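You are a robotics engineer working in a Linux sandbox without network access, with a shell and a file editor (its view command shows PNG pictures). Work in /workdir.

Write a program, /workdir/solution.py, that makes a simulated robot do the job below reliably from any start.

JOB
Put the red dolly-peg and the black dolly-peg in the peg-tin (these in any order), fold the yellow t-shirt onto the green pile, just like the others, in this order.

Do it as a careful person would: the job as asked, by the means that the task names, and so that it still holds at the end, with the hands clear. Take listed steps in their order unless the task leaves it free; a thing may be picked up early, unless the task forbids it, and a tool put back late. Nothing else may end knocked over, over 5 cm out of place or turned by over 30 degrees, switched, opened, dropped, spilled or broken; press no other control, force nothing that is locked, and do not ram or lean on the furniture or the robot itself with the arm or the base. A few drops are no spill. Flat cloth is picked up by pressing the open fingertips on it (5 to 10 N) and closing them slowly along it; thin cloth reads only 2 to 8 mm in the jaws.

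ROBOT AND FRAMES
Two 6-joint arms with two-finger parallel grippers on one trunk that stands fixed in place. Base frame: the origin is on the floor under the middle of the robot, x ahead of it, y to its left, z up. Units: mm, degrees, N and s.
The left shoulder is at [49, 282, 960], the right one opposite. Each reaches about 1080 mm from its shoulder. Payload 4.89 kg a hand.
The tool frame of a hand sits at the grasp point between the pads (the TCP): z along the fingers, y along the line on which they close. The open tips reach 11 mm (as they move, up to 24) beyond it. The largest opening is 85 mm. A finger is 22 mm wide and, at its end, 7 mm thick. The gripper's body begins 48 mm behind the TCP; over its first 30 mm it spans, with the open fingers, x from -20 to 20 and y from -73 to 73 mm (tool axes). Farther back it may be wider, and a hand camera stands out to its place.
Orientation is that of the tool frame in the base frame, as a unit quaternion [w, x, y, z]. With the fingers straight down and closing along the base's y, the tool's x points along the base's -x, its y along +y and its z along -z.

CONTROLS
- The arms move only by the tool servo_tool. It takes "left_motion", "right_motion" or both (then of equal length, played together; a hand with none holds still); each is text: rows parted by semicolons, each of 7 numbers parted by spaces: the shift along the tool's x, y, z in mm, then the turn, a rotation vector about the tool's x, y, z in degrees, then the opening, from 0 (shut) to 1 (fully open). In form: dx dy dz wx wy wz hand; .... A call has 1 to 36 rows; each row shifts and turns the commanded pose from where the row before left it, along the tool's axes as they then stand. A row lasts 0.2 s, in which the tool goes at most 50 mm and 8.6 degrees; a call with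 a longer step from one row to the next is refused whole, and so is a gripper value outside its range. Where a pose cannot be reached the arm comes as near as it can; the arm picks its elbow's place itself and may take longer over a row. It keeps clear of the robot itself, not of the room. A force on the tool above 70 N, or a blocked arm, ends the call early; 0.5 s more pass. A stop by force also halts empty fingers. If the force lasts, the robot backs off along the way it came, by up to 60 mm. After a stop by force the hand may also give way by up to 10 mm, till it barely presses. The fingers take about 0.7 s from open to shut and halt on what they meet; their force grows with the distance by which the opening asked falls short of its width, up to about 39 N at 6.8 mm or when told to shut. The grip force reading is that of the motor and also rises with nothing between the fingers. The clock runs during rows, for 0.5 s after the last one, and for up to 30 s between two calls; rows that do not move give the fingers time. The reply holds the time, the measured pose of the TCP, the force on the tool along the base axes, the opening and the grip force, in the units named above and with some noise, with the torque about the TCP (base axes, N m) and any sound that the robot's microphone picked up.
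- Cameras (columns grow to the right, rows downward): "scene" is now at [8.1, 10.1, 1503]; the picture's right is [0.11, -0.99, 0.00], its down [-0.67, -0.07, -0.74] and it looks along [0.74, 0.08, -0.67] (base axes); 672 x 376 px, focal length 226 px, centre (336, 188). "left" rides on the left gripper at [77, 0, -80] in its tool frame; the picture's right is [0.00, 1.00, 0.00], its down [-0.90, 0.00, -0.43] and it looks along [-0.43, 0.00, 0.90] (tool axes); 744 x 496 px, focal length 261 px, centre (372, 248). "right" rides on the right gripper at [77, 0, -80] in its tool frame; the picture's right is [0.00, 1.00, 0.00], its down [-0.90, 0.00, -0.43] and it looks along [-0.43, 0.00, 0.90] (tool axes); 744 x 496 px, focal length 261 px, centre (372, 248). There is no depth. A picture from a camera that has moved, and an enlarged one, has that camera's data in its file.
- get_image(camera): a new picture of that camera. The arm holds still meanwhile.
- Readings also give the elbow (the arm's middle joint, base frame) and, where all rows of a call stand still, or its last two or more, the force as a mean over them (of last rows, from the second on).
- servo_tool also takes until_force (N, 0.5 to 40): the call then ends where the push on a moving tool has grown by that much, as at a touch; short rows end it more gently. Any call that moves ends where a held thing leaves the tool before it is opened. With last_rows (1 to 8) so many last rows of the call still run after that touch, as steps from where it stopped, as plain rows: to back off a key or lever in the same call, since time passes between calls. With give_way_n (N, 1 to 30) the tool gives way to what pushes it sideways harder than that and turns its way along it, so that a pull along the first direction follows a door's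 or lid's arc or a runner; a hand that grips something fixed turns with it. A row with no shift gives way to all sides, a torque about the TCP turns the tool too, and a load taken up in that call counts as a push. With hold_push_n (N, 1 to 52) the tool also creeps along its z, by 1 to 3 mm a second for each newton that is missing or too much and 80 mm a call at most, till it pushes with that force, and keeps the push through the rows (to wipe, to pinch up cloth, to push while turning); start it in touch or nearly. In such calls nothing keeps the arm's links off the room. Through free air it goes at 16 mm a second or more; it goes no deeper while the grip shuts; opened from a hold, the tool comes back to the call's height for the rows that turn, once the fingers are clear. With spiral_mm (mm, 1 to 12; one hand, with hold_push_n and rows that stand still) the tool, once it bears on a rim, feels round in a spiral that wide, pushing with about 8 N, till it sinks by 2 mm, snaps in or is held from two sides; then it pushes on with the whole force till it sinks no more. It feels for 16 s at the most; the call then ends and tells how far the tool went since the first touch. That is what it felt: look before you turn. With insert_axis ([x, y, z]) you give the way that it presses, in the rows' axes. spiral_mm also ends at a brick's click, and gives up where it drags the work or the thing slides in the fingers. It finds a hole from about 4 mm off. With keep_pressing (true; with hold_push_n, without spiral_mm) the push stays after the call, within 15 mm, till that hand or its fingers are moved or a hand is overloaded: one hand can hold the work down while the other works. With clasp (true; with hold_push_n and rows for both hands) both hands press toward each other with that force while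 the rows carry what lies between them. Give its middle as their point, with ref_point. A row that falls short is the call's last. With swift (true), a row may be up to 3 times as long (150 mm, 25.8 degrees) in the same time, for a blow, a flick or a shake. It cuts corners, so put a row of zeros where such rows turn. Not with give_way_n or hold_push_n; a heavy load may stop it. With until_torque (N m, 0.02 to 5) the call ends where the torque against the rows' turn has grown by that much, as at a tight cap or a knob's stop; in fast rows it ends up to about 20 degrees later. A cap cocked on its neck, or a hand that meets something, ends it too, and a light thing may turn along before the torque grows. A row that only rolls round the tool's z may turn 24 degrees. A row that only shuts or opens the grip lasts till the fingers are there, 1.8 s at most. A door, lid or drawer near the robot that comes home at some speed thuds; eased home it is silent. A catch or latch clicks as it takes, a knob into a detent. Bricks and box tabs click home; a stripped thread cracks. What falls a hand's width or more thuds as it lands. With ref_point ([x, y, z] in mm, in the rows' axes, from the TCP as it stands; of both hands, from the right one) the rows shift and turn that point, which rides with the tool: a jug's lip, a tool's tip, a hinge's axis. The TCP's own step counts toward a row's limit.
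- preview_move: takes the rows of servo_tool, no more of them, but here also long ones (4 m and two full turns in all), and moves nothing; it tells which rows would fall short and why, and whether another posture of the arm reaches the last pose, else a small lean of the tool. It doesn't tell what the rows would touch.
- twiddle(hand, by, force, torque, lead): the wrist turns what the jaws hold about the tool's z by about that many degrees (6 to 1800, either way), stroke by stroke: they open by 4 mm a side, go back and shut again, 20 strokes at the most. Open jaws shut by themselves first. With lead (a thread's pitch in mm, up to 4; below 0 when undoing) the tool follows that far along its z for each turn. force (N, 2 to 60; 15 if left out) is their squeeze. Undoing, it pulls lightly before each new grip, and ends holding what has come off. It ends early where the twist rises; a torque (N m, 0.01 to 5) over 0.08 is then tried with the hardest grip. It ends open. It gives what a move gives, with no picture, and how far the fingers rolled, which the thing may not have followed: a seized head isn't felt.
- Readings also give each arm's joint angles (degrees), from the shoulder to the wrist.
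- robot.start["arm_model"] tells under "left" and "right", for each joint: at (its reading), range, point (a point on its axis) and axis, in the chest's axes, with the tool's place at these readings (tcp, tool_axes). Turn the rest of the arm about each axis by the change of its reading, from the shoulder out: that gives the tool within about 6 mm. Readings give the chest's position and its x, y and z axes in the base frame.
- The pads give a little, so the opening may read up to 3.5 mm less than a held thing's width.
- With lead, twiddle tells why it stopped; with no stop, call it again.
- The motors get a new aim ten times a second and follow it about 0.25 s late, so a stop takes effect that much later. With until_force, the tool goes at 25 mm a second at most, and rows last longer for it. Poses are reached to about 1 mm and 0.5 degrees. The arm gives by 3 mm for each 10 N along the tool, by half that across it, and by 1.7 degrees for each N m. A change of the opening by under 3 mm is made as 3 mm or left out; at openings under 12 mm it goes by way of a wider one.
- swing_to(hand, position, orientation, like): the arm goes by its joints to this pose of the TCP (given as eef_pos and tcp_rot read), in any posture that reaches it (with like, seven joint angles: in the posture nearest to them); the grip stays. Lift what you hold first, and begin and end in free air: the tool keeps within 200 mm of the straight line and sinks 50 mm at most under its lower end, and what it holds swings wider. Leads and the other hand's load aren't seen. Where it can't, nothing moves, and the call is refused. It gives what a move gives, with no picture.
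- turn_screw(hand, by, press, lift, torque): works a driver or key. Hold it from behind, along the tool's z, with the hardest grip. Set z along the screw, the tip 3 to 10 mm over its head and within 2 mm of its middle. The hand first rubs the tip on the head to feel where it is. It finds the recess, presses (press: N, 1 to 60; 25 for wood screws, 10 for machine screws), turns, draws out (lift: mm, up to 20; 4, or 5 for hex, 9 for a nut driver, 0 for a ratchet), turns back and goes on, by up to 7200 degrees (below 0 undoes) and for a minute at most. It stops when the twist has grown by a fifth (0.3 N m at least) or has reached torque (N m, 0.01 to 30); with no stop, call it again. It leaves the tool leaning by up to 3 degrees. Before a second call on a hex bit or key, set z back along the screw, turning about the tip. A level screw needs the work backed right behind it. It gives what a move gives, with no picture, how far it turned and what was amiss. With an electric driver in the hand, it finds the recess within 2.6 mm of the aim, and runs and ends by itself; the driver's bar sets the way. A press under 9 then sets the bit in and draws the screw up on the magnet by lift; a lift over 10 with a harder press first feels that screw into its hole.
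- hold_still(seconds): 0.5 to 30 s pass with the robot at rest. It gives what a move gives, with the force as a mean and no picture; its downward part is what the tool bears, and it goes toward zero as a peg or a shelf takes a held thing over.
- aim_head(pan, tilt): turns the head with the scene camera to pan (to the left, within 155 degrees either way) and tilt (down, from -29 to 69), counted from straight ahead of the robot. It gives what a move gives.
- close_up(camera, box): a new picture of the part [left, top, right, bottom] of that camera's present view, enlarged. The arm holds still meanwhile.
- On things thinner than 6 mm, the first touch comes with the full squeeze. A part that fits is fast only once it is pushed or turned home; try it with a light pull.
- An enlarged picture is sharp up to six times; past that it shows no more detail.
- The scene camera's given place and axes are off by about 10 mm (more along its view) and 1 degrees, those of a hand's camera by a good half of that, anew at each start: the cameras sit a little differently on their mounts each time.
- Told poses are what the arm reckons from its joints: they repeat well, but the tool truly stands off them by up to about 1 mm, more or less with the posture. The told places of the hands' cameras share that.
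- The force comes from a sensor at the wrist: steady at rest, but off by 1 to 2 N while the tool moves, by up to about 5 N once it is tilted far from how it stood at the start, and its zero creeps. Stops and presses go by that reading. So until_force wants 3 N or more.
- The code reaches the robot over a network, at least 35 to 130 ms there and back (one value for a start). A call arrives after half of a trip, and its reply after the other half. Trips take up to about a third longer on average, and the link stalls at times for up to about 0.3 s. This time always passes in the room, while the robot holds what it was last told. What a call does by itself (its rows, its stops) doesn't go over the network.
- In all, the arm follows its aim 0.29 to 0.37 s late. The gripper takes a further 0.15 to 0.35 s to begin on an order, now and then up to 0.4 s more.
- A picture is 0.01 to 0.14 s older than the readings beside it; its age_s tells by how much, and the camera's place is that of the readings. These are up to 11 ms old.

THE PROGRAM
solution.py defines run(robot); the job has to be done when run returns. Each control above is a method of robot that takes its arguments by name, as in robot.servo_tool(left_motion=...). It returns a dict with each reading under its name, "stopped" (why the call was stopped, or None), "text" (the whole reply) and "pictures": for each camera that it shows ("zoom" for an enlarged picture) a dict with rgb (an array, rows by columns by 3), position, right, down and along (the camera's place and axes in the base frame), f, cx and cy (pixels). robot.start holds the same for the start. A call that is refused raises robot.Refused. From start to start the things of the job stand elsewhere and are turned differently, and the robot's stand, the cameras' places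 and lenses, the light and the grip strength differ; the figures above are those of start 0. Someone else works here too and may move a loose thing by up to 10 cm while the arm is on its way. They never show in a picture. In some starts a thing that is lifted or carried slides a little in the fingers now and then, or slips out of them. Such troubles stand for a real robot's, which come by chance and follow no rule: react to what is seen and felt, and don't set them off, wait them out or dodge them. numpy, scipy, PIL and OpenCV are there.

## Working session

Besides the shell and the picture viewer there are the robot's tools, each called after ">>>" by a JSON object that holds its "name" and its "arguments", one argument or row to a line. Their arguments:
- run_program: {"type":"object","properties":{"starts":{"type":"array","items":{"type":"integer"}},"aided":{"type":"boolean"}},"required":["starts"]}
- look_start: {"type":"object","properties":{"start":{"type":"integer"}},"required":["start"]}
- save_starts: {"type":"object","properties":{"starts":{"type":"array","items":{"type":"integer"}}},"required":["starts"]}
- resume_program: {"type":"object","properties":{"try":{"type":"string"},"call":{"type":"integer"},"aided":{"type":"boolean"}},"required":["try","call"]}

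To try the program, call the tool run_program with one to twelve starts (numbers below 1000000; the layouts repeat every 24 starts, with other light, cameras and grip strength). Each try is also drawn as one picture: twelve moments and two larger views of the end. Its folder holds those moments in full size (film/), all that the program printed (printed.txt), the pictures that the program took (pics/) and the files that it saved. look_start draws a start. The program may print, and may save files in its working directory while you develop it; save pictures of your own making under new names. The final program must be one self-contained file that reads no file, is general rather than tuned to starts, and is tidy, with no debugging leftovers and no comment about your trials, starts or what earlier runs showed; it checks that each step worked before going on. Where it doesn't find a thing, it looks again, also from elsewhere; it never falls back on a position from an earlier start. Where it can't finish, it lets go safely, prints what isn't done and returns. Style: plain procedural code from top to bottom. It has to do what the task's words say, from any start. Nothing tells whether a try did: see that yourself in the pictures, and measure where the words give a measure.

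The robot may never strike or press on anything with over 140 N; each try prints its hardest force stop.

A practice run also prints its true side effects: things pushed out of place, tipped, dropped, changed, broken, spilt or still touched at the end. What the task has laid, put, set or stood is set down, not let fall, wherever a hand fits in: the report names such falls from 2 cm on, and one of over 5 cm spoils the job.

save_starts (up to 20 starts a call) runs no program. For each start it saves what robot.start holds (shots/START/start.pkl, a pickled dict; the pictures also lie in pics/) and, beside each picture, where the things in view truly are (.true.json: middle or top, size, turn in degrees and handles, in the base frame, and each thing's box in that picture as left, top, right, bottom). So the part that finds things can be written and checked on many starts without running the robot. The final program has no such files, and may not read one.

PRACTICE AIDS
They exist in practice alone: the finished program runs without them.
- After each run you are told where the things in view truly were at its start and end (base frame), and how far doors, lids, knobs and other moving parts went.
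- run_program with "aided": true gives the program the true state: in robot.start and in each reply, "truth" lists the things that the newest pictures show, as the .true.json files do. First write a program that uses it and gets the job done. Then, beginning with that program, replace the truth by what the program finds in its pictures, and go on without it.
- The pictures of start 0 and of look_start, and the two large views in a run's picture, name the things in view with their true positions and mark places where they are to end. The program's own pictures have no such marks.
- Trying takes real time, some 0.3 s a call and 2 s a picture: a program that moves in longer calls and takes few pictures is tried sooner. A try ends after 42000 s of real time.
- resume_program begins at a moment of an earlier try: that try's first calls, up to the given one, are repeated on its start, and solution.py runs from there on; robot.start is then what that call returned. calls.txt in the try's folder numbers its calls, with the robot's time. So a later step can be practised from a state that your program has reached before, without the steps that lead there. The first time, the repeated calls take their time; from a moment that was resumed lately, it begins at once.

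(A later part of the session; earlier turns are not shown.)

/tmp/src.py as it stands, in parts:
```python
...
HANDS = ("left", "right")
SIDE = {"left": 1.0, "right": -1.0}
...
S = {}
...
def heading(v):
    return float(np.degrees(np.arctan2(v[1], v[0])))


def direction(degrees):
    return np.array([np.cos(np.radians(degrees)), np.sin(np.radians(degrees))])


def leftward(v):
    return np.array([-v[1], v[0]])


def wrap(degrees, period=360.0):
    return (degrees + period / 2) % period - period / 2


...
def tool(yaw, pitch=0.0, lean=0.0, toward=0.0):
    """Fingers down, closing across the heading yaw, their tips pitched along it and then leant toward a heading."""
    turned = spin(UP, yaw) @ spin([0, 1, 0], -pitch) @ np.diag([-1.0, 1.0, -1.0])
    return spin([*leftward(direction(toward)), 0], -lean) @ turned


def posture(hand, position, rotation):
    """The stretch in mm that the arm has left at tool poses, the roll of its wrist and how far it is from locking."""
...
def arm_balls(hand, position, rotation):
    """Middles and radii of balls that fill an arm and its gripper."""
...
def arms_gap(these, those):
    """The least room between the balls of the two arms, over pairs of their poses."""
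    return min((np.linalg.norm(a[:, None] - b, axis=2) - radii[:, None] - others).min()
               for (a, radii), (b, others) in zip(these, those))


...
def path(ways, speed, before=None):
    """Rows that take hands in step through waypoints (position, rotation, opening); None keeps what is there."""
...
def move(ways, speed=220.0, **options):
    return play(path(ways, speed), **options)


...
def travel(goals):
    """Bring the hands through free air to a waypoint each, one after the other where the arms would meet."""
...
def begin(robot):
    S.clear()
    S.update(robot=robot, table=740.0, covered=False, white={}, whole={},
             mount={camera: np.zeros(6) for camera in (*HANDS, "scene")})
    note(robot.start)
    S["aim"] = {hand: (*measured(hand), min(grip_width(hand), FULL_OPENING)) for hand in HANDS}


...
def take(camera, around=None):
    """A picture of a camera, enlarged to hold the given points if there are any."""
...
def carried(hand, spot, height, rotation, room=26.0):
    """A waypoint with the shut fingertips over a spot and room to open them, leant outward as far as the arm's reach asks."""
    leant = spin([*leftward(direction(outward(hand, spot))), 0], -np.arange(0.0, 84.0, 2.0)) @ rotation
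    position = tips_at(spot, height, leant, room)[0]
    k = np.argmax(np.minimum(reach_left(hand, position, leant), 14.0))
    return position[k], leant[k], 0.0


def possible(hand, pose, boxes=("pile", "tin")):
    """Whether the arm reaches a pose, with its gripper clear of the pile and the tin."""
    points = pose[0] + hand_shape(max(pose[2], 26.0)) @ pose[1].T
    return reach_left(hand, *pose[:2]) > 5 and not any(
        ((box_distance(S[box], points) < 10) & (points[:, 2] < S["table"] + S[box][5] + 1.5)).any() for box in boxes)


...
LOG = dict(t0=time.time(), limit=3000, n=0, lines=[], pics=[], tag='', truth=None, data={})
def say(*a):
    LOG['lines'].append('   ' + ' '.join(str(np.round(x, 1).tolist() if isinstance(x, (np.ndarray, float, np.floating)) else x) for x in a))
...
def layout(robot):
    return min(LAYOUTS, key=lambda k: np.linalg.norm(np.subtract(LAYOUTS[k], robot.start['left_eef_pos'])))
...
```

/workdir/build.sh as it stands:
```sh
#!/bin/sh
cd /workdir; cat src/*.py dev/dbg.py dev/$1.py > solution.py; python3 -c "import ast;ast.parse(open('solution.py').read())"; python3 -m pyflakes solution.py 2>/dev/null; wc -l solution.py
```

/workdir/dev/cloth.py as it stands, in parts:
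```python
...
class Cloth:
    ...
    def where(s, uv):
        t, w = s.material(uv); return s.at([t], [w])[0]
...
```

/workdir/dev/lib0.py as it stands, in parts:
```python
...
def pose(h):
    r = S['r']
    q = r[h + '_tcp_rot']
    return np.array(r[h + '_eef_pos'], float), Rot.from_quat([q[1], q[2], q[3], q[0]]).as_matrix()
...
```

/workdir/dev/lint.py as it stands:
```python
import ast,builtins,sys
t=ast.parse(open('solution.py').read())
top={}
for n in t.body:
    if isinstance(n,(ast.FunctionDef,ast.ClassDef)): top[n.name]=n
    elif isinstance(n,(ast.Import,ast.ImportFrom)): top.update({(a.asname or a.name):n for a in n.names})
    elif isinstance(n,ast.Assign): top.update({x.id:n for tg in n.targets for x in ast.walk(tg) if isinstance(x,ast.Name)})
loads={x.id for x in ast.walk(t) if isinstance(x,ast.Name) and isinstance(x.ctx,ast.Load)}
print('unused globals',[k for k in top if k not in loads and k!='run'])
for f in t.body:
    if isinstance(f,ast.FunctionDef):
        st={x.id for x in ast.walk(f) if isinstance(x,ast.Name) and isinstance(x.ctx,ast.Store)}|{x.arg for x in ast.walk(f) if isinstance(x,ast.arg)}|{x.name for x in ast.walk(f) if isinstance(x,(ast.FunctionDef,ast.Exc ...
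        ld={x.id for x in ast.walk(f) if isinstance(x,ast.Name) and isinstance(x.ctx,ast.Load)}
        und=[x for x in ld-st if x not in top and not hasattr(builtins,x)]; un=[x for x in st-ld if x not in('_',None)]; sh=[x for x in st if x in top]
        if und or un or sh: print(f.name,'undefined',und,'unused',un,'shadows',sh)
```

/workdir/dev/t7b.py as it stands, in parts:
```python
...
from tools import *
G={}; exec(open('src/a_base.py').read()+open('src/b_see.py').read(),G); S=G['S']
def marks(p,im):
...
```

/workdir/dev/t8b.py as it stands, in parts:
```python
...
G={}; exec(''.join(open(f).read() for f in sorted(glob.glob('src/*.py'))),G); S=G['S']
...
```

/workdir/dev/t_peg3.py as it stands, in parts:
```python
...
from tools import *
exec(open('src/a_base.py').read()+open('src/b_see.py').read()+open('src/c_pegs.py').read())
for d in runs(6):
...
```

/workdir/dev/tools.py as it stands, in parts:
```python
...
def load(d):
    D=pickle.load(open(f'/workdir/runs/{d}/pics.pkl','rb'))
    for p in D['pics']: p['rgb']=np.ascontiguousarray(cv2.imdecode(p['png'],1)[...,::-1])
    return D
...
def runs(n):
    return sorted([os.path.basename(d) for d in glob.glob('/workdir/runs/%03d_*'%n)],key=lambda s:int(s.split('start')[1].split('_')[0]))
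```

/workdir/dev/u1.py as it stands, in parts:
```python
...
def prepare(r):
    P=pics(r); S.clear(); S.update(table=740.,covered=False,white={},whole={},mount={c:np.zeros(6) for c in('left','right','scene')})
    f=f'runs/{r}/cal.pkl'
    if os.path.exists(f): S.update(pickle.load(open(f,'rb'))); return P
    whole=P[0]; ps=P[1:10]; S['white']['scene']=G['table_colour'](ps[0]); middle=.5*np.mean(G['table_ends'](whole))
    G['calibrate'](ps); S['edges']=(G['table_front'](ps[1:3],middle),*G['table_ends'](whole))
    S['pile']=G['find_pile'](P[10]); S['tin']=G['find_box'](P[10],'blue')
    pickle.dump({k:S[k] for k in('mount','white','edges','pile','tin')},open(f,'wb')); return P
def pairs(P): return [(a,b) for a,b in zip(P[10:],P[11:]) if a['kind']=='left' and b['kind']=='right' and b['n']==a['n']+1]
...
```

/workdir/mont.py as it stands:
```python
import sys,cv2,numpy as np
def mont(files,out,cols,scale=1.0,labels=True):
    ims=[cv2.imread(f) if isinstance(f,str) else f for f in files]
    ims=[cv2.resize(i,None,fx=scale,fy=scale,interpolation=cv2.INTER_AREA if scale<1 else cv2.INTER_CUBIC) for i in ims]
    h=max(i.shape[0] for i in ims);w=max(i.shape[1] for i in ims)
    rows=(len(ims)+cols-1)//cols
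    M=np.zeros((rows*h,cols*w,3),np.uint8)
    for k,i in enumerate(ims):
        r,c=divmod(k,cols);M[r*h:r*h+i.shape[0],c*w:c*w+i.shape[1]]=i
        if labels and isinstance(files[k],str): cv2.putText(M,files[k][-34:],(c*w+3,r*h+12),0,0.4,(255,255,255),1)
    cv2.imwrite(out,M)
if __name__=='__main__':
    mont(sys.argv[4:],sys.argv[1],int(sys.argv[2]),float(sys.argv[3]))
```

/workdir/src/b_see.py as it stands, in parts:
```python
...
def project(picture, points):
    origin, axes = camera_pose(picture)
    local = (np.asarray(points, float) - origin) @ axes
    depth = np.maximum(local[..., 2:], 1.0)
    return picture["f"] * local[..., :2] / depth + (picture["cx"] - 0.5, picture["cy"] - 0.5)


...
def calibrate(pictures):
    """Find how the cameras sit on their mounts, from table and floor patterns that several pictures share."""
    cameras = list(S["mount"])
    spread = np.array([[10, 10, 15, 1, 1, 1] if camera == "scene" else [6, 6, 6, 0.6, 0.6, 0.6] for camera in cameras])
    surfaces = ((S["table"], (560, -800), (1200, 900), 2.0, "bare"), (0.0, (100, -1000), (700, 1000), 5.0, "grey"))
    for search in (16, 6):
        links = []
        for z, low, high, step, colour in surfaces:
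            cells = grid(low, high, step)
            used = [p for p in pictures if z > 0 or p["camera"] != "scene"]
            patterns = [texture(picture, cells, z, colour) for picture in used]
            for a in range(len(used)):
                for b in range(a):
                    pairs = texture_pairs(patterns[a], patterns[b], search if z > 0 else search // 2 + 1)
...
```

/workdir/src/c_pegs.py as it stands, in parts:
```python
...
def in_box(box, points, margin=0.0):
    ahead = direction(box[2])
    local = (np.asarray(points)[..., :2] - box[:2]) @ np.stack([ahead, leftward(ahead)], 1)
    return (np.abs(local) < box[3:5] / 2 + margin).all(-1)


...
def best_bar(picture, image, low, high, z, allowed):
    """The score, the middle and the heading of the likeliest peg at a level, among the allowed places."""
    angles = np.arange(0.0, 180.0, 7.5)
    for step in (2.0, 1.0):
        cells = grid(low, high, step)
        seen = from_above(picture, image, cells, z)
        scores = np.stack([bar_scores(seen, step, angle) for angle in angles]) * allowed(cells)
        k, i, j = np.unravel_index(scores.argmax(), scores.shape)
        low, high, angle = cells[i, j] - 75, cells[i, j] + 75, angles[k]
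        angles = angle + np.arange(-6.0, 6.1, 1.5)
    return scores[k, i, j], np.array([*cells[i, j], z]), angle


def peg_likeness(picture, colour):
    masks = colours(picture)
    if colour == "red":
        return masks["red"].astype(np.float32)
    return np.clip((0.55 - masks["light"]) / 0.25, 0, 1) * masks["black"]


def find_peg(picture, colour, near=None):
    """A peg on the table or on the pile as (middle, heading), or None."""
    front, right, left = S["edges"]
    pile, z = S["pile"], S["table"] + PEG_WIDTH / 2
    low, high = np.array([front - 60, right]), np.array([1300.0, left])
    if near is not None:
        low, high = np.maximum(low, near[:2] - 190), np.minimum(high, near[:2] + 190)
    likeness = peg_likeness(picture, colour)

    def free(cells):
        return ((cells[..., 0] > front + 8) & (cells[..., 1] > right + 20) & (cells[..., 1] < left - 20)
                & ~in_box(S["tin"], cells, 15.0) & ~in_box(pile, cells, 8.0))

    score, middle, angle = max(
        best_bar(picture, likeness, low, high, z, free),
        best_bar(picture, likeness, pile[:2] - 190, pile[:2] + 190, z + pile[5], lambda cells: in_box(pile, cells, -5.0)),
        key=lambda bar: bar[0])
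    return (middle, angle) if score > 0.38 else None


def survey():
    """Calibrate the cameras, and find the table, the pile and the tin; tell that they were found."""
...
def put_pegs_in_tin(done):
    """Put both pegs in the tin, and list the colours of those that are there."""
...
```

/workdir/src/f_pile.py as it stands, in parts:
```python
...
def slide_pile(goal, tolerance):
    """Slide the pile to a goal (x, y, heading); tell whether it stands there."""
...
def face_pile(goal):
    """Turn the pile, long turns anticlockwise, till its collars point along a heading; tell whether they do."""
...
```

View /workdir/v/a.png

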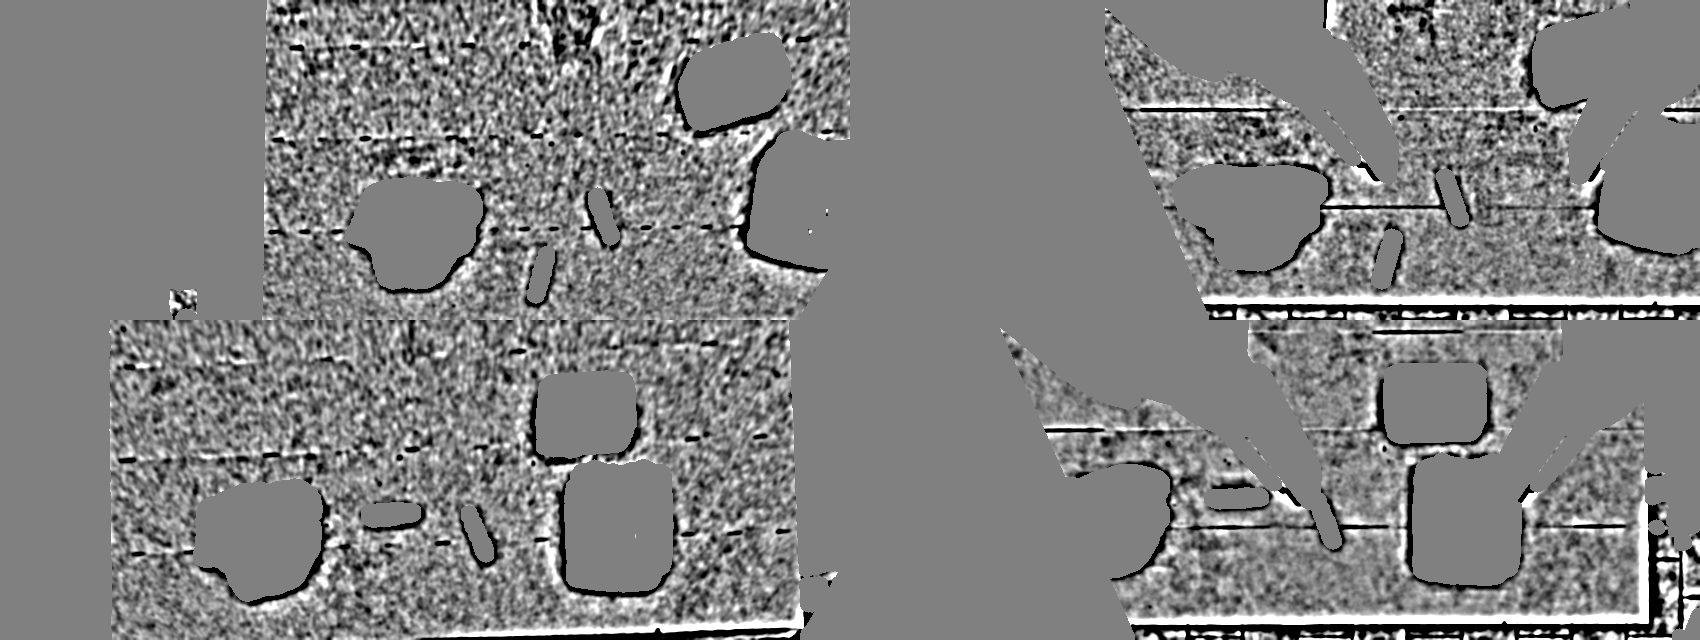

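```bash
cd /workdir && python3 - <<'E'
def sub(f,a,b):
    s=open(f).read(); assert s.count(a)==1,(f,a,s.count(a)); open(f,'w').write(s.replace(a,b))
sub('src/b_see.py','for search in (16, 6):','for search in (34, 12, 6):')
sub('src/c_pegs.py','''    return np.clip((0.55 - masks["light"]) / 0.25, 0, 1) * masks["black"]
''','''    table = np.percentile(np.append(masks["light"][masks["bare"]], 1.0), 70)
    return np.clip((0.55 - masks["light"] / max(table, 1.0)) / 0.25, 0, 1) * masks["black"]
''')
sub('src/c_pegs.py','''    """A peg on the table or on the pile as (middle, heading), or None."""''','''    """A peg on the table or on the pile as (middle, heading), or None; a place near an earlier one counts for more."""''')
sub('src/c_pegs.py','''                & ~in_box(S["tin"], cells, 15.0) & ~in_box(pile, cells, 8.0))

    score, middle, angle = max(
        best_bar(picture, likeness, low, high, z, free),
        best_bar(picture, likeness, pile[:2] - 190, pile[:2] + 190, z + pile[5], lambda cells: in_box(pile, cells, -5.0)),
        key=lambda bar: bar[0])
''','''                & ~in_box(S["tin"], cells, 15.0) & ~in_box(pile, cells, 14.0))

    def weight(cells, level):
        off_middle = (project(picture, np.insert(cells, 2, level, -1)) - (picture["cx"], picture["cy"])) / picture["f"]
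        on_fingers = (picture["camera"] != "scene") & (off_middle[..., 1] > 0.1) & (np.abs(off_middle[..., 0]) > 0.2)
        return ~on_fingers * (1.0 if near is None else np.where(np.linalg.norm(cells - near[:2], axis=-1) < 45, 1.0, 0.6))

    score, middle, angle = max(
        best_bar(picture, likeness, low, high, z, lambda cells: free(cells) * weight(cells, z)),
        best_bar(picture, likeness, pile[:2] - 190, pile[:2] + 190, z + pile[5],
                 lambda cells: in_box(pile, cells, -5.0) * weight(cells, z + pile[5])),
        key=lambda bar: bar[0])
''')
sub('src/c_pegs.py','''    return (middle, angle) if score > 0.38 else None''','''    say('peg', colour, picture["camera"], round(100 * score), middle, angle)
    return (middle, angle) if score > 0.38 else None''')
sub('src/c_pegs.py','''    """The score, the middle and the heading of the likeliest peg at a level, among the allowed places."""''','''    """The score, the middle and the heading of the likeliest peg at a level, with places weighted by how far they are allowed."""''')
E
mkdir -p dev/oldcal; for r in runs/018_* runs/020_*; do cp $r/cal.pkl dev/oldcal/$(basename $r).pkl; rm $r/cal.pkl; done
time (python3 dev/u1.py 20 >/dev/null; python3 dev/u1.py 18 > /dev/null); python3 - <<'E'
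import pickle,glob,numpy as np,os
np.set_printoptions(precision=1,suppress=True,linewidth=200)
for f in sorted(glob.glob('dev/oldcal/*.pkl')):
    r=os.path.basename(f)[:-4]; a=pickle.load(open(f,'rb')); b=pickle.load(open(f'runs/{r}/cal.pkl','rb'))
    print(r,*[np.abs(a['mount'][c]-b['mount'][c]).reshape(2,3).max(1) for c in a['mount']],np.subtract(b['edges'],a['edges']),b['pile'],b['tin'])
E
```

```text
018_start121 [0. 0.] [0. 0.] [0.2 0. ] [0. 0. 0.] [ 776.  -456.1   14.1  201.7  168.    38.4] [1099.  -369.6   85.4  162.7   95.5   38.9]
018_start123 [0. 0.] [0. 0.] [0.1 0. ] [0. 0. 0.] [ 770.6 -291.4   -5.3  200.   170.7   39.8] [1073.9 -285.8  268.6  163.3   95.5   39.7]
018_start124 [0. 0.] [0. 0.] [0.3 0. ] [0. 0. 0.] [ 787.2 -328.3   -1.   199.9  170.    39.7] [1008.9 -270.    90.9  164.5   95.7   39.7]
018_start125 [0. 0.] [0. 0.] [0.1 0. ] [0. 0. 0.] [ 838.9 -489.2   16.7  201.5  166.1   38.9] [1091.7 -480.5  252.   161.6   95.2   38.3]
018_start128 [0. 0.] [0. 0.] [0.2 0. ] [0. 5. 0.] [ 768.5 -415.5    2.1  201.6  170.    39.7] [1022.2 -360.5   61.3  164.6   95.7   39.8]
018_start130 [0.1 0. ] [0. 0.] [0.4 0. ] [0. 0. 0.] [ 777.9 -357.9  -32.7  199.1  170.    39.5] [1073.8 -367.7   58.4  163.1   94.5   39.6]
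018_start131 [0. 0.] [0.1 0. ] [0.2 0. ] [0. 0. 0.] [ 753.3 -391.7    1.   199.6  169.3   39.3] [1031.8 -443.3   55.1  163.4   90.8   39.6]
018_start134 [0. 0.] [0. 0.] [0.3 0. ] [0. 0. 0.] [ 802.7 -375.6    8.2  201.2  169.1   39.2] [1072.5 -334.4   61.2  164.4   93.1   39.6]
018_start135 [0. 0.] [0. 0.] [0.1 0. ] [0. 0. 0.] [ 776.  -413.6  -18.7  197.4  171.2   39.7] [1036.6 -271.2   89.2  163.4   95.5   39.3]
018_start137 [0. 0.] [0. 0.] [0.1 0. ] [0. 0. 0.] [ 783.7 -440.6  -11.9  197.1  170.2   39.7] [1085.7 -439.    56.3  163.9   93.4   39.4]
018_start138 [0. 0.] [0. 0.] [0.1 0. ] [0. 0. 0.] [ 751.7 -507.2    0.9  201.3  169.4   38.6] [1065.5 -347.   -72.6  162.9   95.5   39.5]
018_start142 [0. 0.] [0. 0.] [0.2 0. ] [0. 0. 0.] [ 854.4 -238.6   -7.3  197.9  170.3   39.6] [1074.5 -192.5   85.6  163.6   95.3   39.4]
020_start144 [0.1 0. ] [0. 0.] [0.4 0. ] [0. 0. 0.] [ 757.2 -358.1  -11.4  198.8  170.9   39.7] [1047.3 -340.2   86.7  162.7   95.4   39.2]
020_start146 [0. 0.] [0. 0.] [0.2 0. ] [0. 0. 5.] [ 791.4 -303.9    3.4  201.3  170.4   39.8] [1080.  -335.5   76.6  164.9   95.8   39.9]
020_start148 [0. 0.] [0. 0.] [0.1 0. ] [0. 0. 0.] [ 786.3 -326.6   -1.   199.2  169.9   39.6] [1008.5 -267.7  -89.4  163.1   95.5   39.3]
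020_start150 [0. 0.] [0. 0.] [0.3 0. ] [0. 0. 0.] [ 790.7 -423.7  -25.8  195.4  170.5   39.6] [1078.6 -403.9  -57.   163.4   95.2   39.4]
020_start151 [0. 0.] [0. 0.] [0.2 0. ] [0. 0. 0.] [ 836.5 -325.   -12.2  196.3  170.4   39.7] [1077.2 -346.8  -82.2  161.8   94.8   39.2]
020_start153 [0. 0.] [0.1 0. ] [24.3  1.4] [  0. -20.  25.] [ 818.2 -710.6  -12.5  200.7  169.8   37.6] [1056.7 -562.9  -74.   164.6   95.9   39.4]
020_start156 [0. 0.] [0. 0.] [0.1 0. ] [0. 0. 0.] [ 815.1 -401.3   16.6  201.7  168.9   39.3] [1104.8 -353.6  -68.1  164.2   95.5   39.6]
020_start157 [0. 0.] [0. 0.] [0.1 0. ] [0. 0. 0.] [ 775.1 -526.1   19.5  201.6  165.5   39.5] [1036.  -513.4   53.5  162.8   93.2   39.7]
020_start158 [0. 0.] [0. 0.] [0.3 0. ] [0. 0. 0.] [ 800.7 -376.3    8.1  201.2  169.5   39.5] [1070.9 -337.6   62.1  164.5   95.4   39.7]
020_start160 [0. 0.] [0. 0.] [0.6 0. ] [0. 0. 0.] [ 784.8 -292.4   19.4  201.6  168.1   39.2] [1044.2 -223.9  -71.8  163.7   95.6   39.4]
020_start163 [0. 0.] [0. 0.] [0.2 0. ] [0. 0. 0.] [ 750.3 -194.5    8.   199.4  170.    39.7] [1029.6 -148.5  -74.4  162.7   95.5   39.4]
020_start165 [0. 0.] [0. 0.] [0.1 0. ] [0. 0. 0.] [ 780.1 -253.9   23.3  201.7  168.7   39.5] [1081.2 -326.4   64.4  163.2   94.8   39.4]
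real	1m53.313s
user	3m36.820s
sys	0m2.936s
```

```bash
cd /workdir && cat > dev/u16.py <<'E'
import sys; sys.path.insert(0,'dev')
from u1 import *
def one(r):
    P=prepare(r); end=pairs(P)[0][0]['n']; last={}; out=[]; sc=[]; G['say']=lambda *a:sc.append(a[3])
    for p in P[10:]:
        if p['n']>=end: break
        if p['camera']=='scene':
            for c in('red','black'):
                last[c]=G['find_peg'](p,c); out.append(('scene',c,sc[-1],0,r,p['n']))
        elif p['kind']!='zoom':
            for c,f in last.items():
                if f is None: continue
                u=(G['project'](p,f[0])-(p['cx'],p['cy']))/p['f']
                if abs(u[0])>.12 or abs(u[1])>.45 or p['position'][2]>990: continue
                g=G['find_peg'](p,c,f[0]); out.append(('hand',c,sc[-1],-1 if g is None else round(np.linalg.norm(g[0]-f[0])),r,p['n']))
    return out
with mp.get_context('fork').Pool(2) as p:
    L=sum(p.map(one,runs(18)+runs(20),1),[])
for k in('scene','hand'):
    for c in('black','red'):
        print(k,c,'scores',sorted(l[2] for l in L if l[:2]==(k,c)))
        if k=='hand': print('   off',sorted(l[3] for l in L if l[:2]==(k,c)))
print([l for l in L if 25<l[2]<55 or l[3]>10 or l[3]<0])
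E
time python3 dev/u16.py
cat > dev/e16.py <<'E'
TW = dict(height=4.0, inset=35.0, pitches=(20.0, 10.0), gap=8.0, over=3.0)
def twisting_way(hand, inward, stroke, pitch, flip):
    pile = S["pile"]
    depth, side = pile[3:5][::-1 if round((inward - pile[2]) / 90) % 2 else 1] / 2
    h = TW['height']
    stations = [(0.0, 18.0, 100.0), (0.0, 18.0, h)] + [(share, 0.0, h) for share in np.linspace(0.0, 1.0, 9)]
    way = []
    for share, gap, height in stations + [(1.0, 18.0, 8.0), (1.0, 20.0, 100.0)]:
        facing = direction(inward + share * (stroke + TW['over'] * np.sign(stroke)))
        spot = pile[:2] - (depth + TW['gap'] + gap) * facing - np.sign(stroke) * (side - TW['inset']) * leftward(facing)
        way.append(carried(hand, spot, height, tool(heading(flip * facing), flip * pitch), 0.0))
        fingers = way[-1][1][:, 2]
        if not possible(hand, way[-1], ["tin"]) or fingers[:2] @ facing < 0.15 or fingers[2] > -0.77:
            return None
    return way if np.abs(np.diff([posture(hand, *pose[:2])[1] for pose in way])).max() < 90 else None
def turn_pile(turn):
    pile = S["pile"]
    for stroke in np.sign(turn) * np.array([size for size in (abs(turn), *range(120, 0, -10)) if size <= min(abs(turn), 120)]):
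        for inward in pile[2] + np.arange(0.0, 360.0, 90.0):
            options = [[way for pitch in TW['pitches'] for flip in (1, -1)
                        for way in [twisting_way(hand, inward + 90 * (1 - SIDE[hand]), stroke, pitch, flip)] if way] for hand in HANDS]
            for ways in itertools.product(*options):
                if arms_gap(*([arm_balls(hand, *pose[:2]) for pose in way] for hand, way in zip(HANDS, ways))) > 55:
                    say('cage', turn, stroke, wrap(inward), [round(np.degrees(np.arccos(-w[k][1][2, 2]))) for w in ways for k in (2, -3)])
                    travel({hand: way[0] for hand, way in zip(HANDS, ways)})
                    if TW['look']:
                        move({hand: way[1:-2] for hand, way in zip(HANDS, ways)}, speed=130.0)
                        LOG['tag'] = 'touch'; take('left'); take('right'); LOG['tag'] = ''
                        move({hand: way[-2:] for hand, way in zip(HANDS, ways)}, speed=130.0)
                    else:
                        move({hand: way[1:] for hand, way in zip(HANDS, ways)}, speed=130.0)
                    S["pile"] = pile + np.array([0, 0, stroke, 0, 0, 0])
                    return True
    return False
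VS = dict(L=(3.5, 35., (21., 16.), 16.5, 6.), M=(3.5, 42., (21., 16.), 20., 9.), N=(3.5, 35., (27., 21., 16.), 16.5, 6.))
ORDER = {7: 'LMN', 0: 'LNM', 19: 'MLN', 21: 'MNL', 11: 'LMN', 14: 'LNM', 16: 'MLN', 10: 'NLM', 2: 'NML', 1: 'LMN', 9: 'NLM', 22: 'MLN'}
def main(robot):
    k = layout(robot); LOG['limit'] = 3000
    begin(robot); survey(); done = []
    put_pegs_in_tin(done); say('pegs', done); print(done)
    slide_pile(np.array([S["edges"][0] + 150, -275.0, S["pile"][2]]), 25.0)
    for n, name in enumerate(ORDER[k]):
        TW.update(zip(('height', 'inset', 'pitches', 'gap', 'over'), VS[name]), look=n < 2); say('variant', name)
        face_pile(180.0 * (n + 1))
        if np.linalg.norm(S['pile'][:2] - (S["edges"][0] + 150, -275.0)) > 35:
            slide_pile(np.array([S["edges"][0] + 150, -275.0, S["pile"][2]]), 25.0)
logged_run = run
def run(robot):
    logged_run(robot)
    raise RuntimeError('end of a pile-turning experiment; this is not the program for the job')
E
./build.sh e16
```

```text
scene black scores [14, 15, 16, 16, 17, 18, 18, 21, 23, 24, 27, 27, 27, 31, 31, 46, 46, 46, 47, 48, 56, 57, 57, 58, 58, 61, 61, 62, 62, 62, 67, 67, 67, 67, 67, 71, 71, 71, 71, 71, 71, 72, 72, 72, 72, 72, 72, 72, 72, 72, 72, 72, 72, 72, 72, 72, 72, 72, 72, 72, 73, 74, 74, 74, 74, 75, 75, 75, 75, 75, 76, 76, 76, 76, 77, 77, 80, 80, 80, 80, 80, 80, 80, 80, 81, 81, 81, 81, 81, 81, 81, 82, 82, 82, 82, 82, 82, 82, 82, 82, 82, 82, 82, 83, 83, 83, 83, 83, 83, 83, 83, 83, 83, 83, 83, 84, 84, 84, 84, 84, 84, 84, 84, 84, 84, 84, 85, 85, 85, 85, 85, 85, 86, 86, 86, 86, 86, 86, 87, 87, 87, 87, 87, 87, 87, 87, 87, 87, 87, 87, 88, 88, 88, 88, 88, 89, 89, 89, 89, 89, 89, 90, 90, 90, 90, 90, 90, 90, 90, 90, 91]
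scene red scores [10, 13, 14, 15, 15, 15, 16, 16, 16, 16, 16, 16, 16, 16, 17, 18, 18, 18, 18, 18, 18, 18, 18, 18, 18, 19, 19, 20, 20, 20, 20, 20, 20, 20, 20, 21, 21, 21, 21, 21, 21, 21, 22, 22, 22, 22, 22, 22, 22, 22, 22, 23, 23, 23, 23, 23, 23, 23, 23, 23, 23, 23, 24, 24, 24, 24, 24, 24, 24, 24, 24, 25, 25, 25, 26, 26, 26, 26, 26, 29, 74, 75, 75, 76, 76, 77, 77, 78, 78, 78, 78, 79, 79, 79, 79, 79, 80, 80, 81, 82, 82, 82, 86, 86, 86, 87, 87, 89, 89, 89, 90, 90, 90, 90, 90, 90, 90, 90, 92, 92, 92, 93, 93, 93, 93, 93, 93, 94, 94, 94, 94, 94, 94, 94, 94, 94, 95, 95, 95, 95, 95, 95, 95, 95, 95, 96, 96, 96, 96, 96, 96, 96, 96, 96, 96, 96, 96, 96, 96, 96, 96, 96, 96, 97, 97, 97, 97, 97, 97, 97, 97]
hand black scores [74, 76, 77, 77, 77, 78, 78, 78, 78, 78, 79, 79, 80, 80, 80, 82, 84, 84, 85, 85, 86, 86, 86, 86, 87, 87, 87, 88, 88, 88, 89, 89, 89, 89, 89, 90, 90, 91, 94]
   off [1, 1, 1, 1, 1, 1, 1, 1, 1, 1, 1, 1, 1, 1, 1, 2, 2, 2, 2, 2, 2, 2, 2, 2, 3, 3, 3, 3, 3, 3, 3, 3, 4, 4, 4, 5, 5, 7, 33]
hand red scores [78, 80, 80, 80, 80, 82, 82, 82, 82, 82, 82, 82, 83, 83, 83, 84, 84, 84, 84, 84, 84, 85, 85, 86, 86, 86, 86, 92, 92, 92, 93]
   off [0, 0, 0, 1, 1, 1, 1, 1, 1, 1, 1, 1, 1, 1, 1, 1, 1, 2, 2, 2, 2, 2, 2, 2, 2, 3, 4, 4, 5, 5, 7]
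[('scene', 'red', 26, 0, '018_start125', 48), ('scene', 'red', 29, 0, '018_start125', 74), ('scene', 'black', 27, 0, '018_start125', 74), ('scene', 'red', 26, 0, '018_start134', 48), ('scene', 'black', 27, 0, '018_start137', 72), ('scene', 'black', 47, 0, '018_start142', 25), ('scene', 'black', 46, 0, '018_start142', 26), ('scene', 'black', 46, 0, '018_start142', 27), ('scene', 'black', 48, 0, '018_start142', 49), ('scene', 'black', 46, 0, '018_start142', 50), ('scene', 'black', 31, 0, '020_start150', 73), ('hand', 'black', 74, 33, '020_start153', 104), ('scene', 'red', 26, 0, '020_start156', 65), ('scene', 'red', 26, 0, '020_start156', 66), ('scene', 'red', 26, 0, '020_start156', 88), ('scene', 'black', 27, 0, '020_start156', 88), ('scene', 'black', 31, 0, '020_start157', 71)]
1943 solution.py
real	1m33.138s
user	2m46.071s
sys	0m5.683s
```

```bash
cd /workdir && python3 - <<'E'
import glob,os
from mont import mont
fs=[f for f in sorted(glob.glob('runs/020_start153/pics/*.png')) if 36<=int(os.path.basename(f)[:3])<=128]
print([os.path.basename(f)[:-4] for f in fs])
mont([f for f in fs if 'right' in f or int(os.path.basename(f)[:3]) in (51,77,91,101,119,120,121,122,123,124)],'v/a.png',5,.45)
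E
```

```text
['037_zoom', '038_zoom', '040_right', '042_right', '051_zoom', '052_zoom', '055_right', '057_right', '064_right', '065_right', '074_right', '075_zoom', '077_zoom', '078_zoom', '081_right', '083_right', '085_right', '088_right', '090_zoom', '091_zoom', '094_right', '096_right', '104_right', '111_right', '112_zoom', '115_zoom', '117_zoom', '119_left', '120_right', '128_zoom']
```

View /workdir/v/a.png

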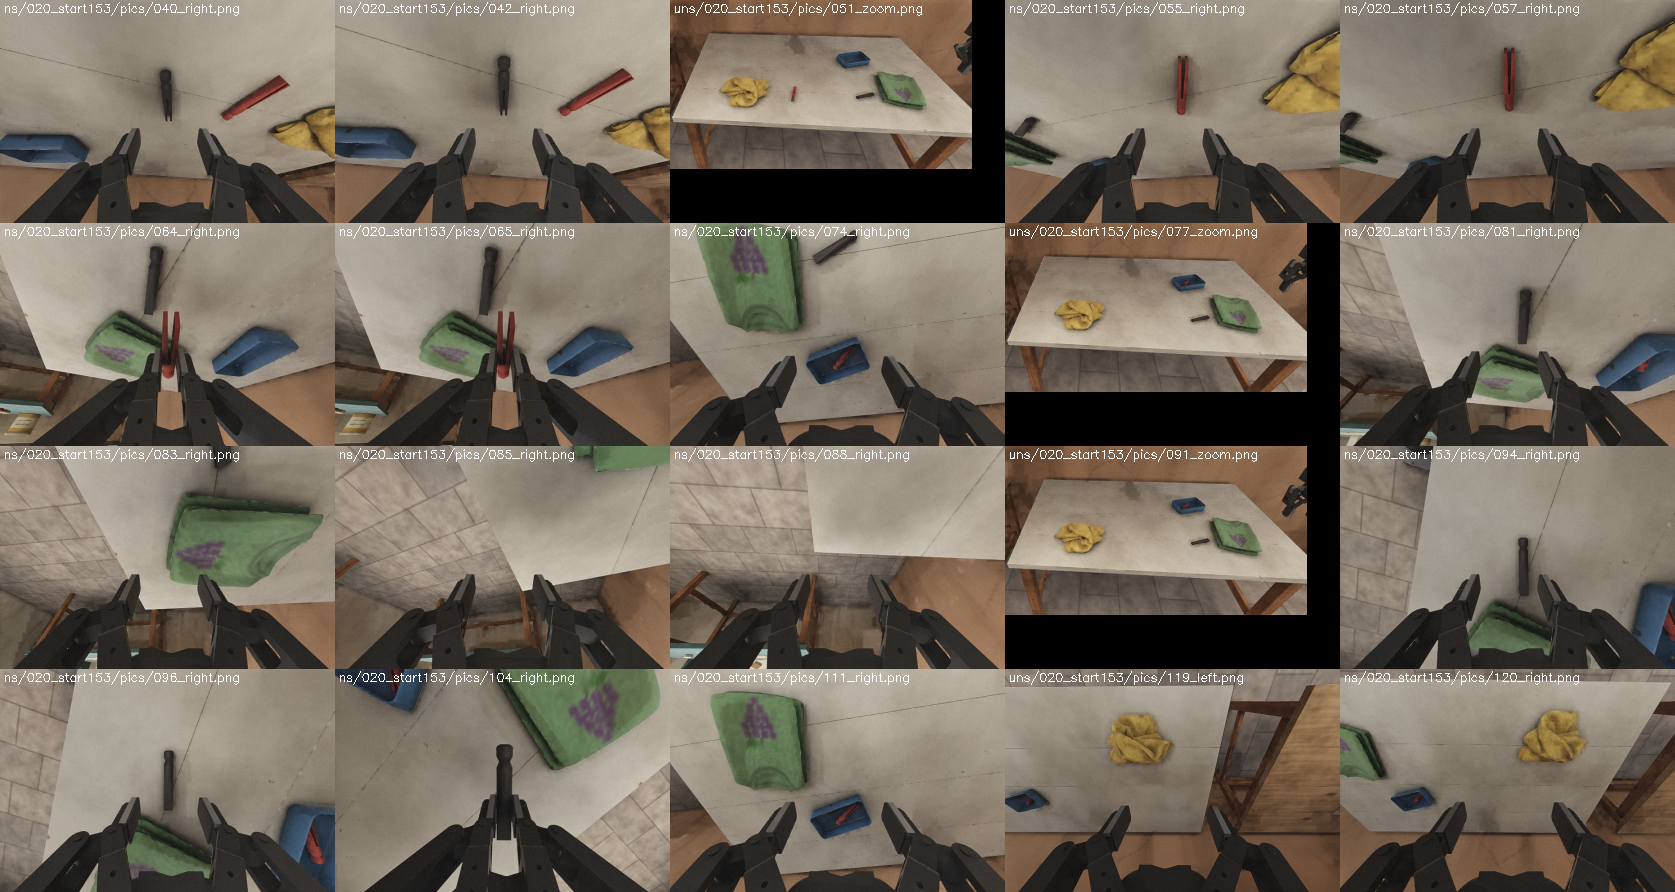

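```bash
cd /workdir && ls && cat dev/e16.py && cat build.sh final.sh && wc -l src/*.py
```

```text
build.sh
dev
final.sh
mont.py
pics
runs
shots
solution.py
src
start0
v
TW = dict(height=4.0, inset=35.0, pitches=(20.0, 10.0), gap=8.0, over=3.0)
def twisting_way(hand, inward, stroke, pitch, flip):
    pile = S["pile"]
    depth, side = pile[3:5][::-1 if round((inward - pile[2]) / 90) % 2 else 1] / 2
    h = TW['height']
    stations = [(0.0, 18.0, 100.0), (0.0, 18.0, h)] + [(share, 0.0, h) for share in np.linspace(0.0, 1.0, 9)]
    way = []
    for share, gap, height in stations + [(1.0, 18.0, 8.0), (1.0, 20.0, 100.0)]:
        facing = direction(inward + share * (stroke + TW['over'] * np.sign(stroke)))
        spot = pile[:2] - (depth + TW['gap'] + gap) * facing - np.sign(stroke) * (side - TW['inset']) * leftward(facing)
        way.append(carried(hand, spot, height, tool(heading(flip * facing), flip * pitch), 0.0))
        fingers = way[-1][1][:, 2]
        if not possible(hand, way[-1], ["tin"]) or fingers[:2] @ facing < 0.15 or fingers[2] > -0.77:
            return None
    return way if np.abs(np.diff([posture(hand, *pose[:2])[1] for pose in way])).max() < 90 else None
def turn_pile(turn):
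    pile = S["pile"]
    for stroke in np.sign(turn) * np.array([size for size in (abs(turn), *range(120, 0, -10)) if size <= min(abs(turn), 120)]):
        for inward in pile[2] + np.arange(0.0, 360.0, 90.0):
            options = [[way for pitch in TW['pitches'] for flip in (1, -1)
                        for way in [twisting_way(hand, inward + 90 * (1 - SIDE[hand]), stroke, pitch, flip)] if way] for hand in HANDS]
            for ways in itertools.product(*options):
                if arms_gap(*([arm_balls(hand, *pose[:2]) for pose in way] for hand, way in zip(HANDS, ways))) > 55:
                    say('cage', turn, stroke, wrap(inward), [round(np.degrees(np.arccos(-w[k][1][2, 2]))) for w in ways for k in (2, -3)])
                    travel({hand: way[0] for hand, way in zip(HANDS, ways)})
                    if TW['look']:
                        move({hand: way[1:-2] for hand, way in zip(HANDS, ways)}, speed=130.0)
                        LOG['tag'] = 'touch'; take('left'); take('right'); LOG['tag'] = ''
                        move({hand: way[-2:] for hand, way in zip(HANDS, ways)}, speed=130.0)
                    else:
                        move({hand: way[1:] for hand, way in zip(HANDS, ways)}, speed=130.0)
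                    S["pile"] = pile + np.array([0, 0, stroke, 0, 0, 0])
                    return True
    return False
VS = dict(L=(3.5, 35., (21., 16.), 16.5, 6.), M=(3.5, 42., (21., 16.), 20., 9.), N=(3.5, 35., (27., 21., 16.), 16.5, 6.))
ORDER = {7: 'LMN', 0: 'LNM', 19: 'MLN', 21: 'MNL', 11: 'LMN', 14: 'LNM', 16: 'MLN', 10: 'NLM', 2: 'NML', 1: 'LMN', 9: 'NLM', 22: 'MLN'}
def main(robot):
    k = layout(robot); LOG['limit'] = 3000
    begin(robot); survey(); done = []
    put_pegs_in_tin(done); say('pegs', done); print(done)
    slide_pile(np.array([S["edges"][0] + 150, -275.0, S["pile"][2]]), 25.0)
    for n, name in enumerate(ORDER[k]):
        TW.update(zip(('height', 'inset', 'pitches', 'gap', 'over'), VS[name]), look=n < 2); say('variant', name)
        face_pile(180.0 * (n + 1))
        if np.linalg.norm(S['pile'][:2] - (S["edges"][0] + 150, -275.0)) > 35:
            slide_pile(np.array([S["edges"][0] + 150, -275.0, S["pile"][2]]), 25.0)
logged_run = run
def run(robot):
    logged_run(robot)
    raise RuntimeError('end of a pile-turning experiment; this is not the program for the job')
#!/bin/sh
cd /workdir; cat src/*.py dev/dbg.py dev/$1.py > solution.py; python3 -c "import ast;ast.parse(open('solution.py').read())"; python3 -m pyflakes solution.py 2>/dev/null; wc -l solution.py
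#!/bin/sh
cd /workdir; cat src/*.py | grep -vE '^\s*(say|tag|dev_look)\(' > solution.py; python3 dev/lint.py; python3 -c "import ast;ast.parse(open('solution.py').read())"; grep -nE 'LOG|say\(|tag\(|dev_|truth|open\(' solution.py; wc -l solution.py; awk 'length>135' solution.py | wc -l; md5sum solution.py
  268 src/a_base.py
  172 src/b_see.py
  387 src/c_pegs.py
  218 src/d_shirt.py
  369 src/e_cloth.py
  142 src/f_pile.py
  243 src/g_fold.py
   40 src/h_run.py
 1839 total
```

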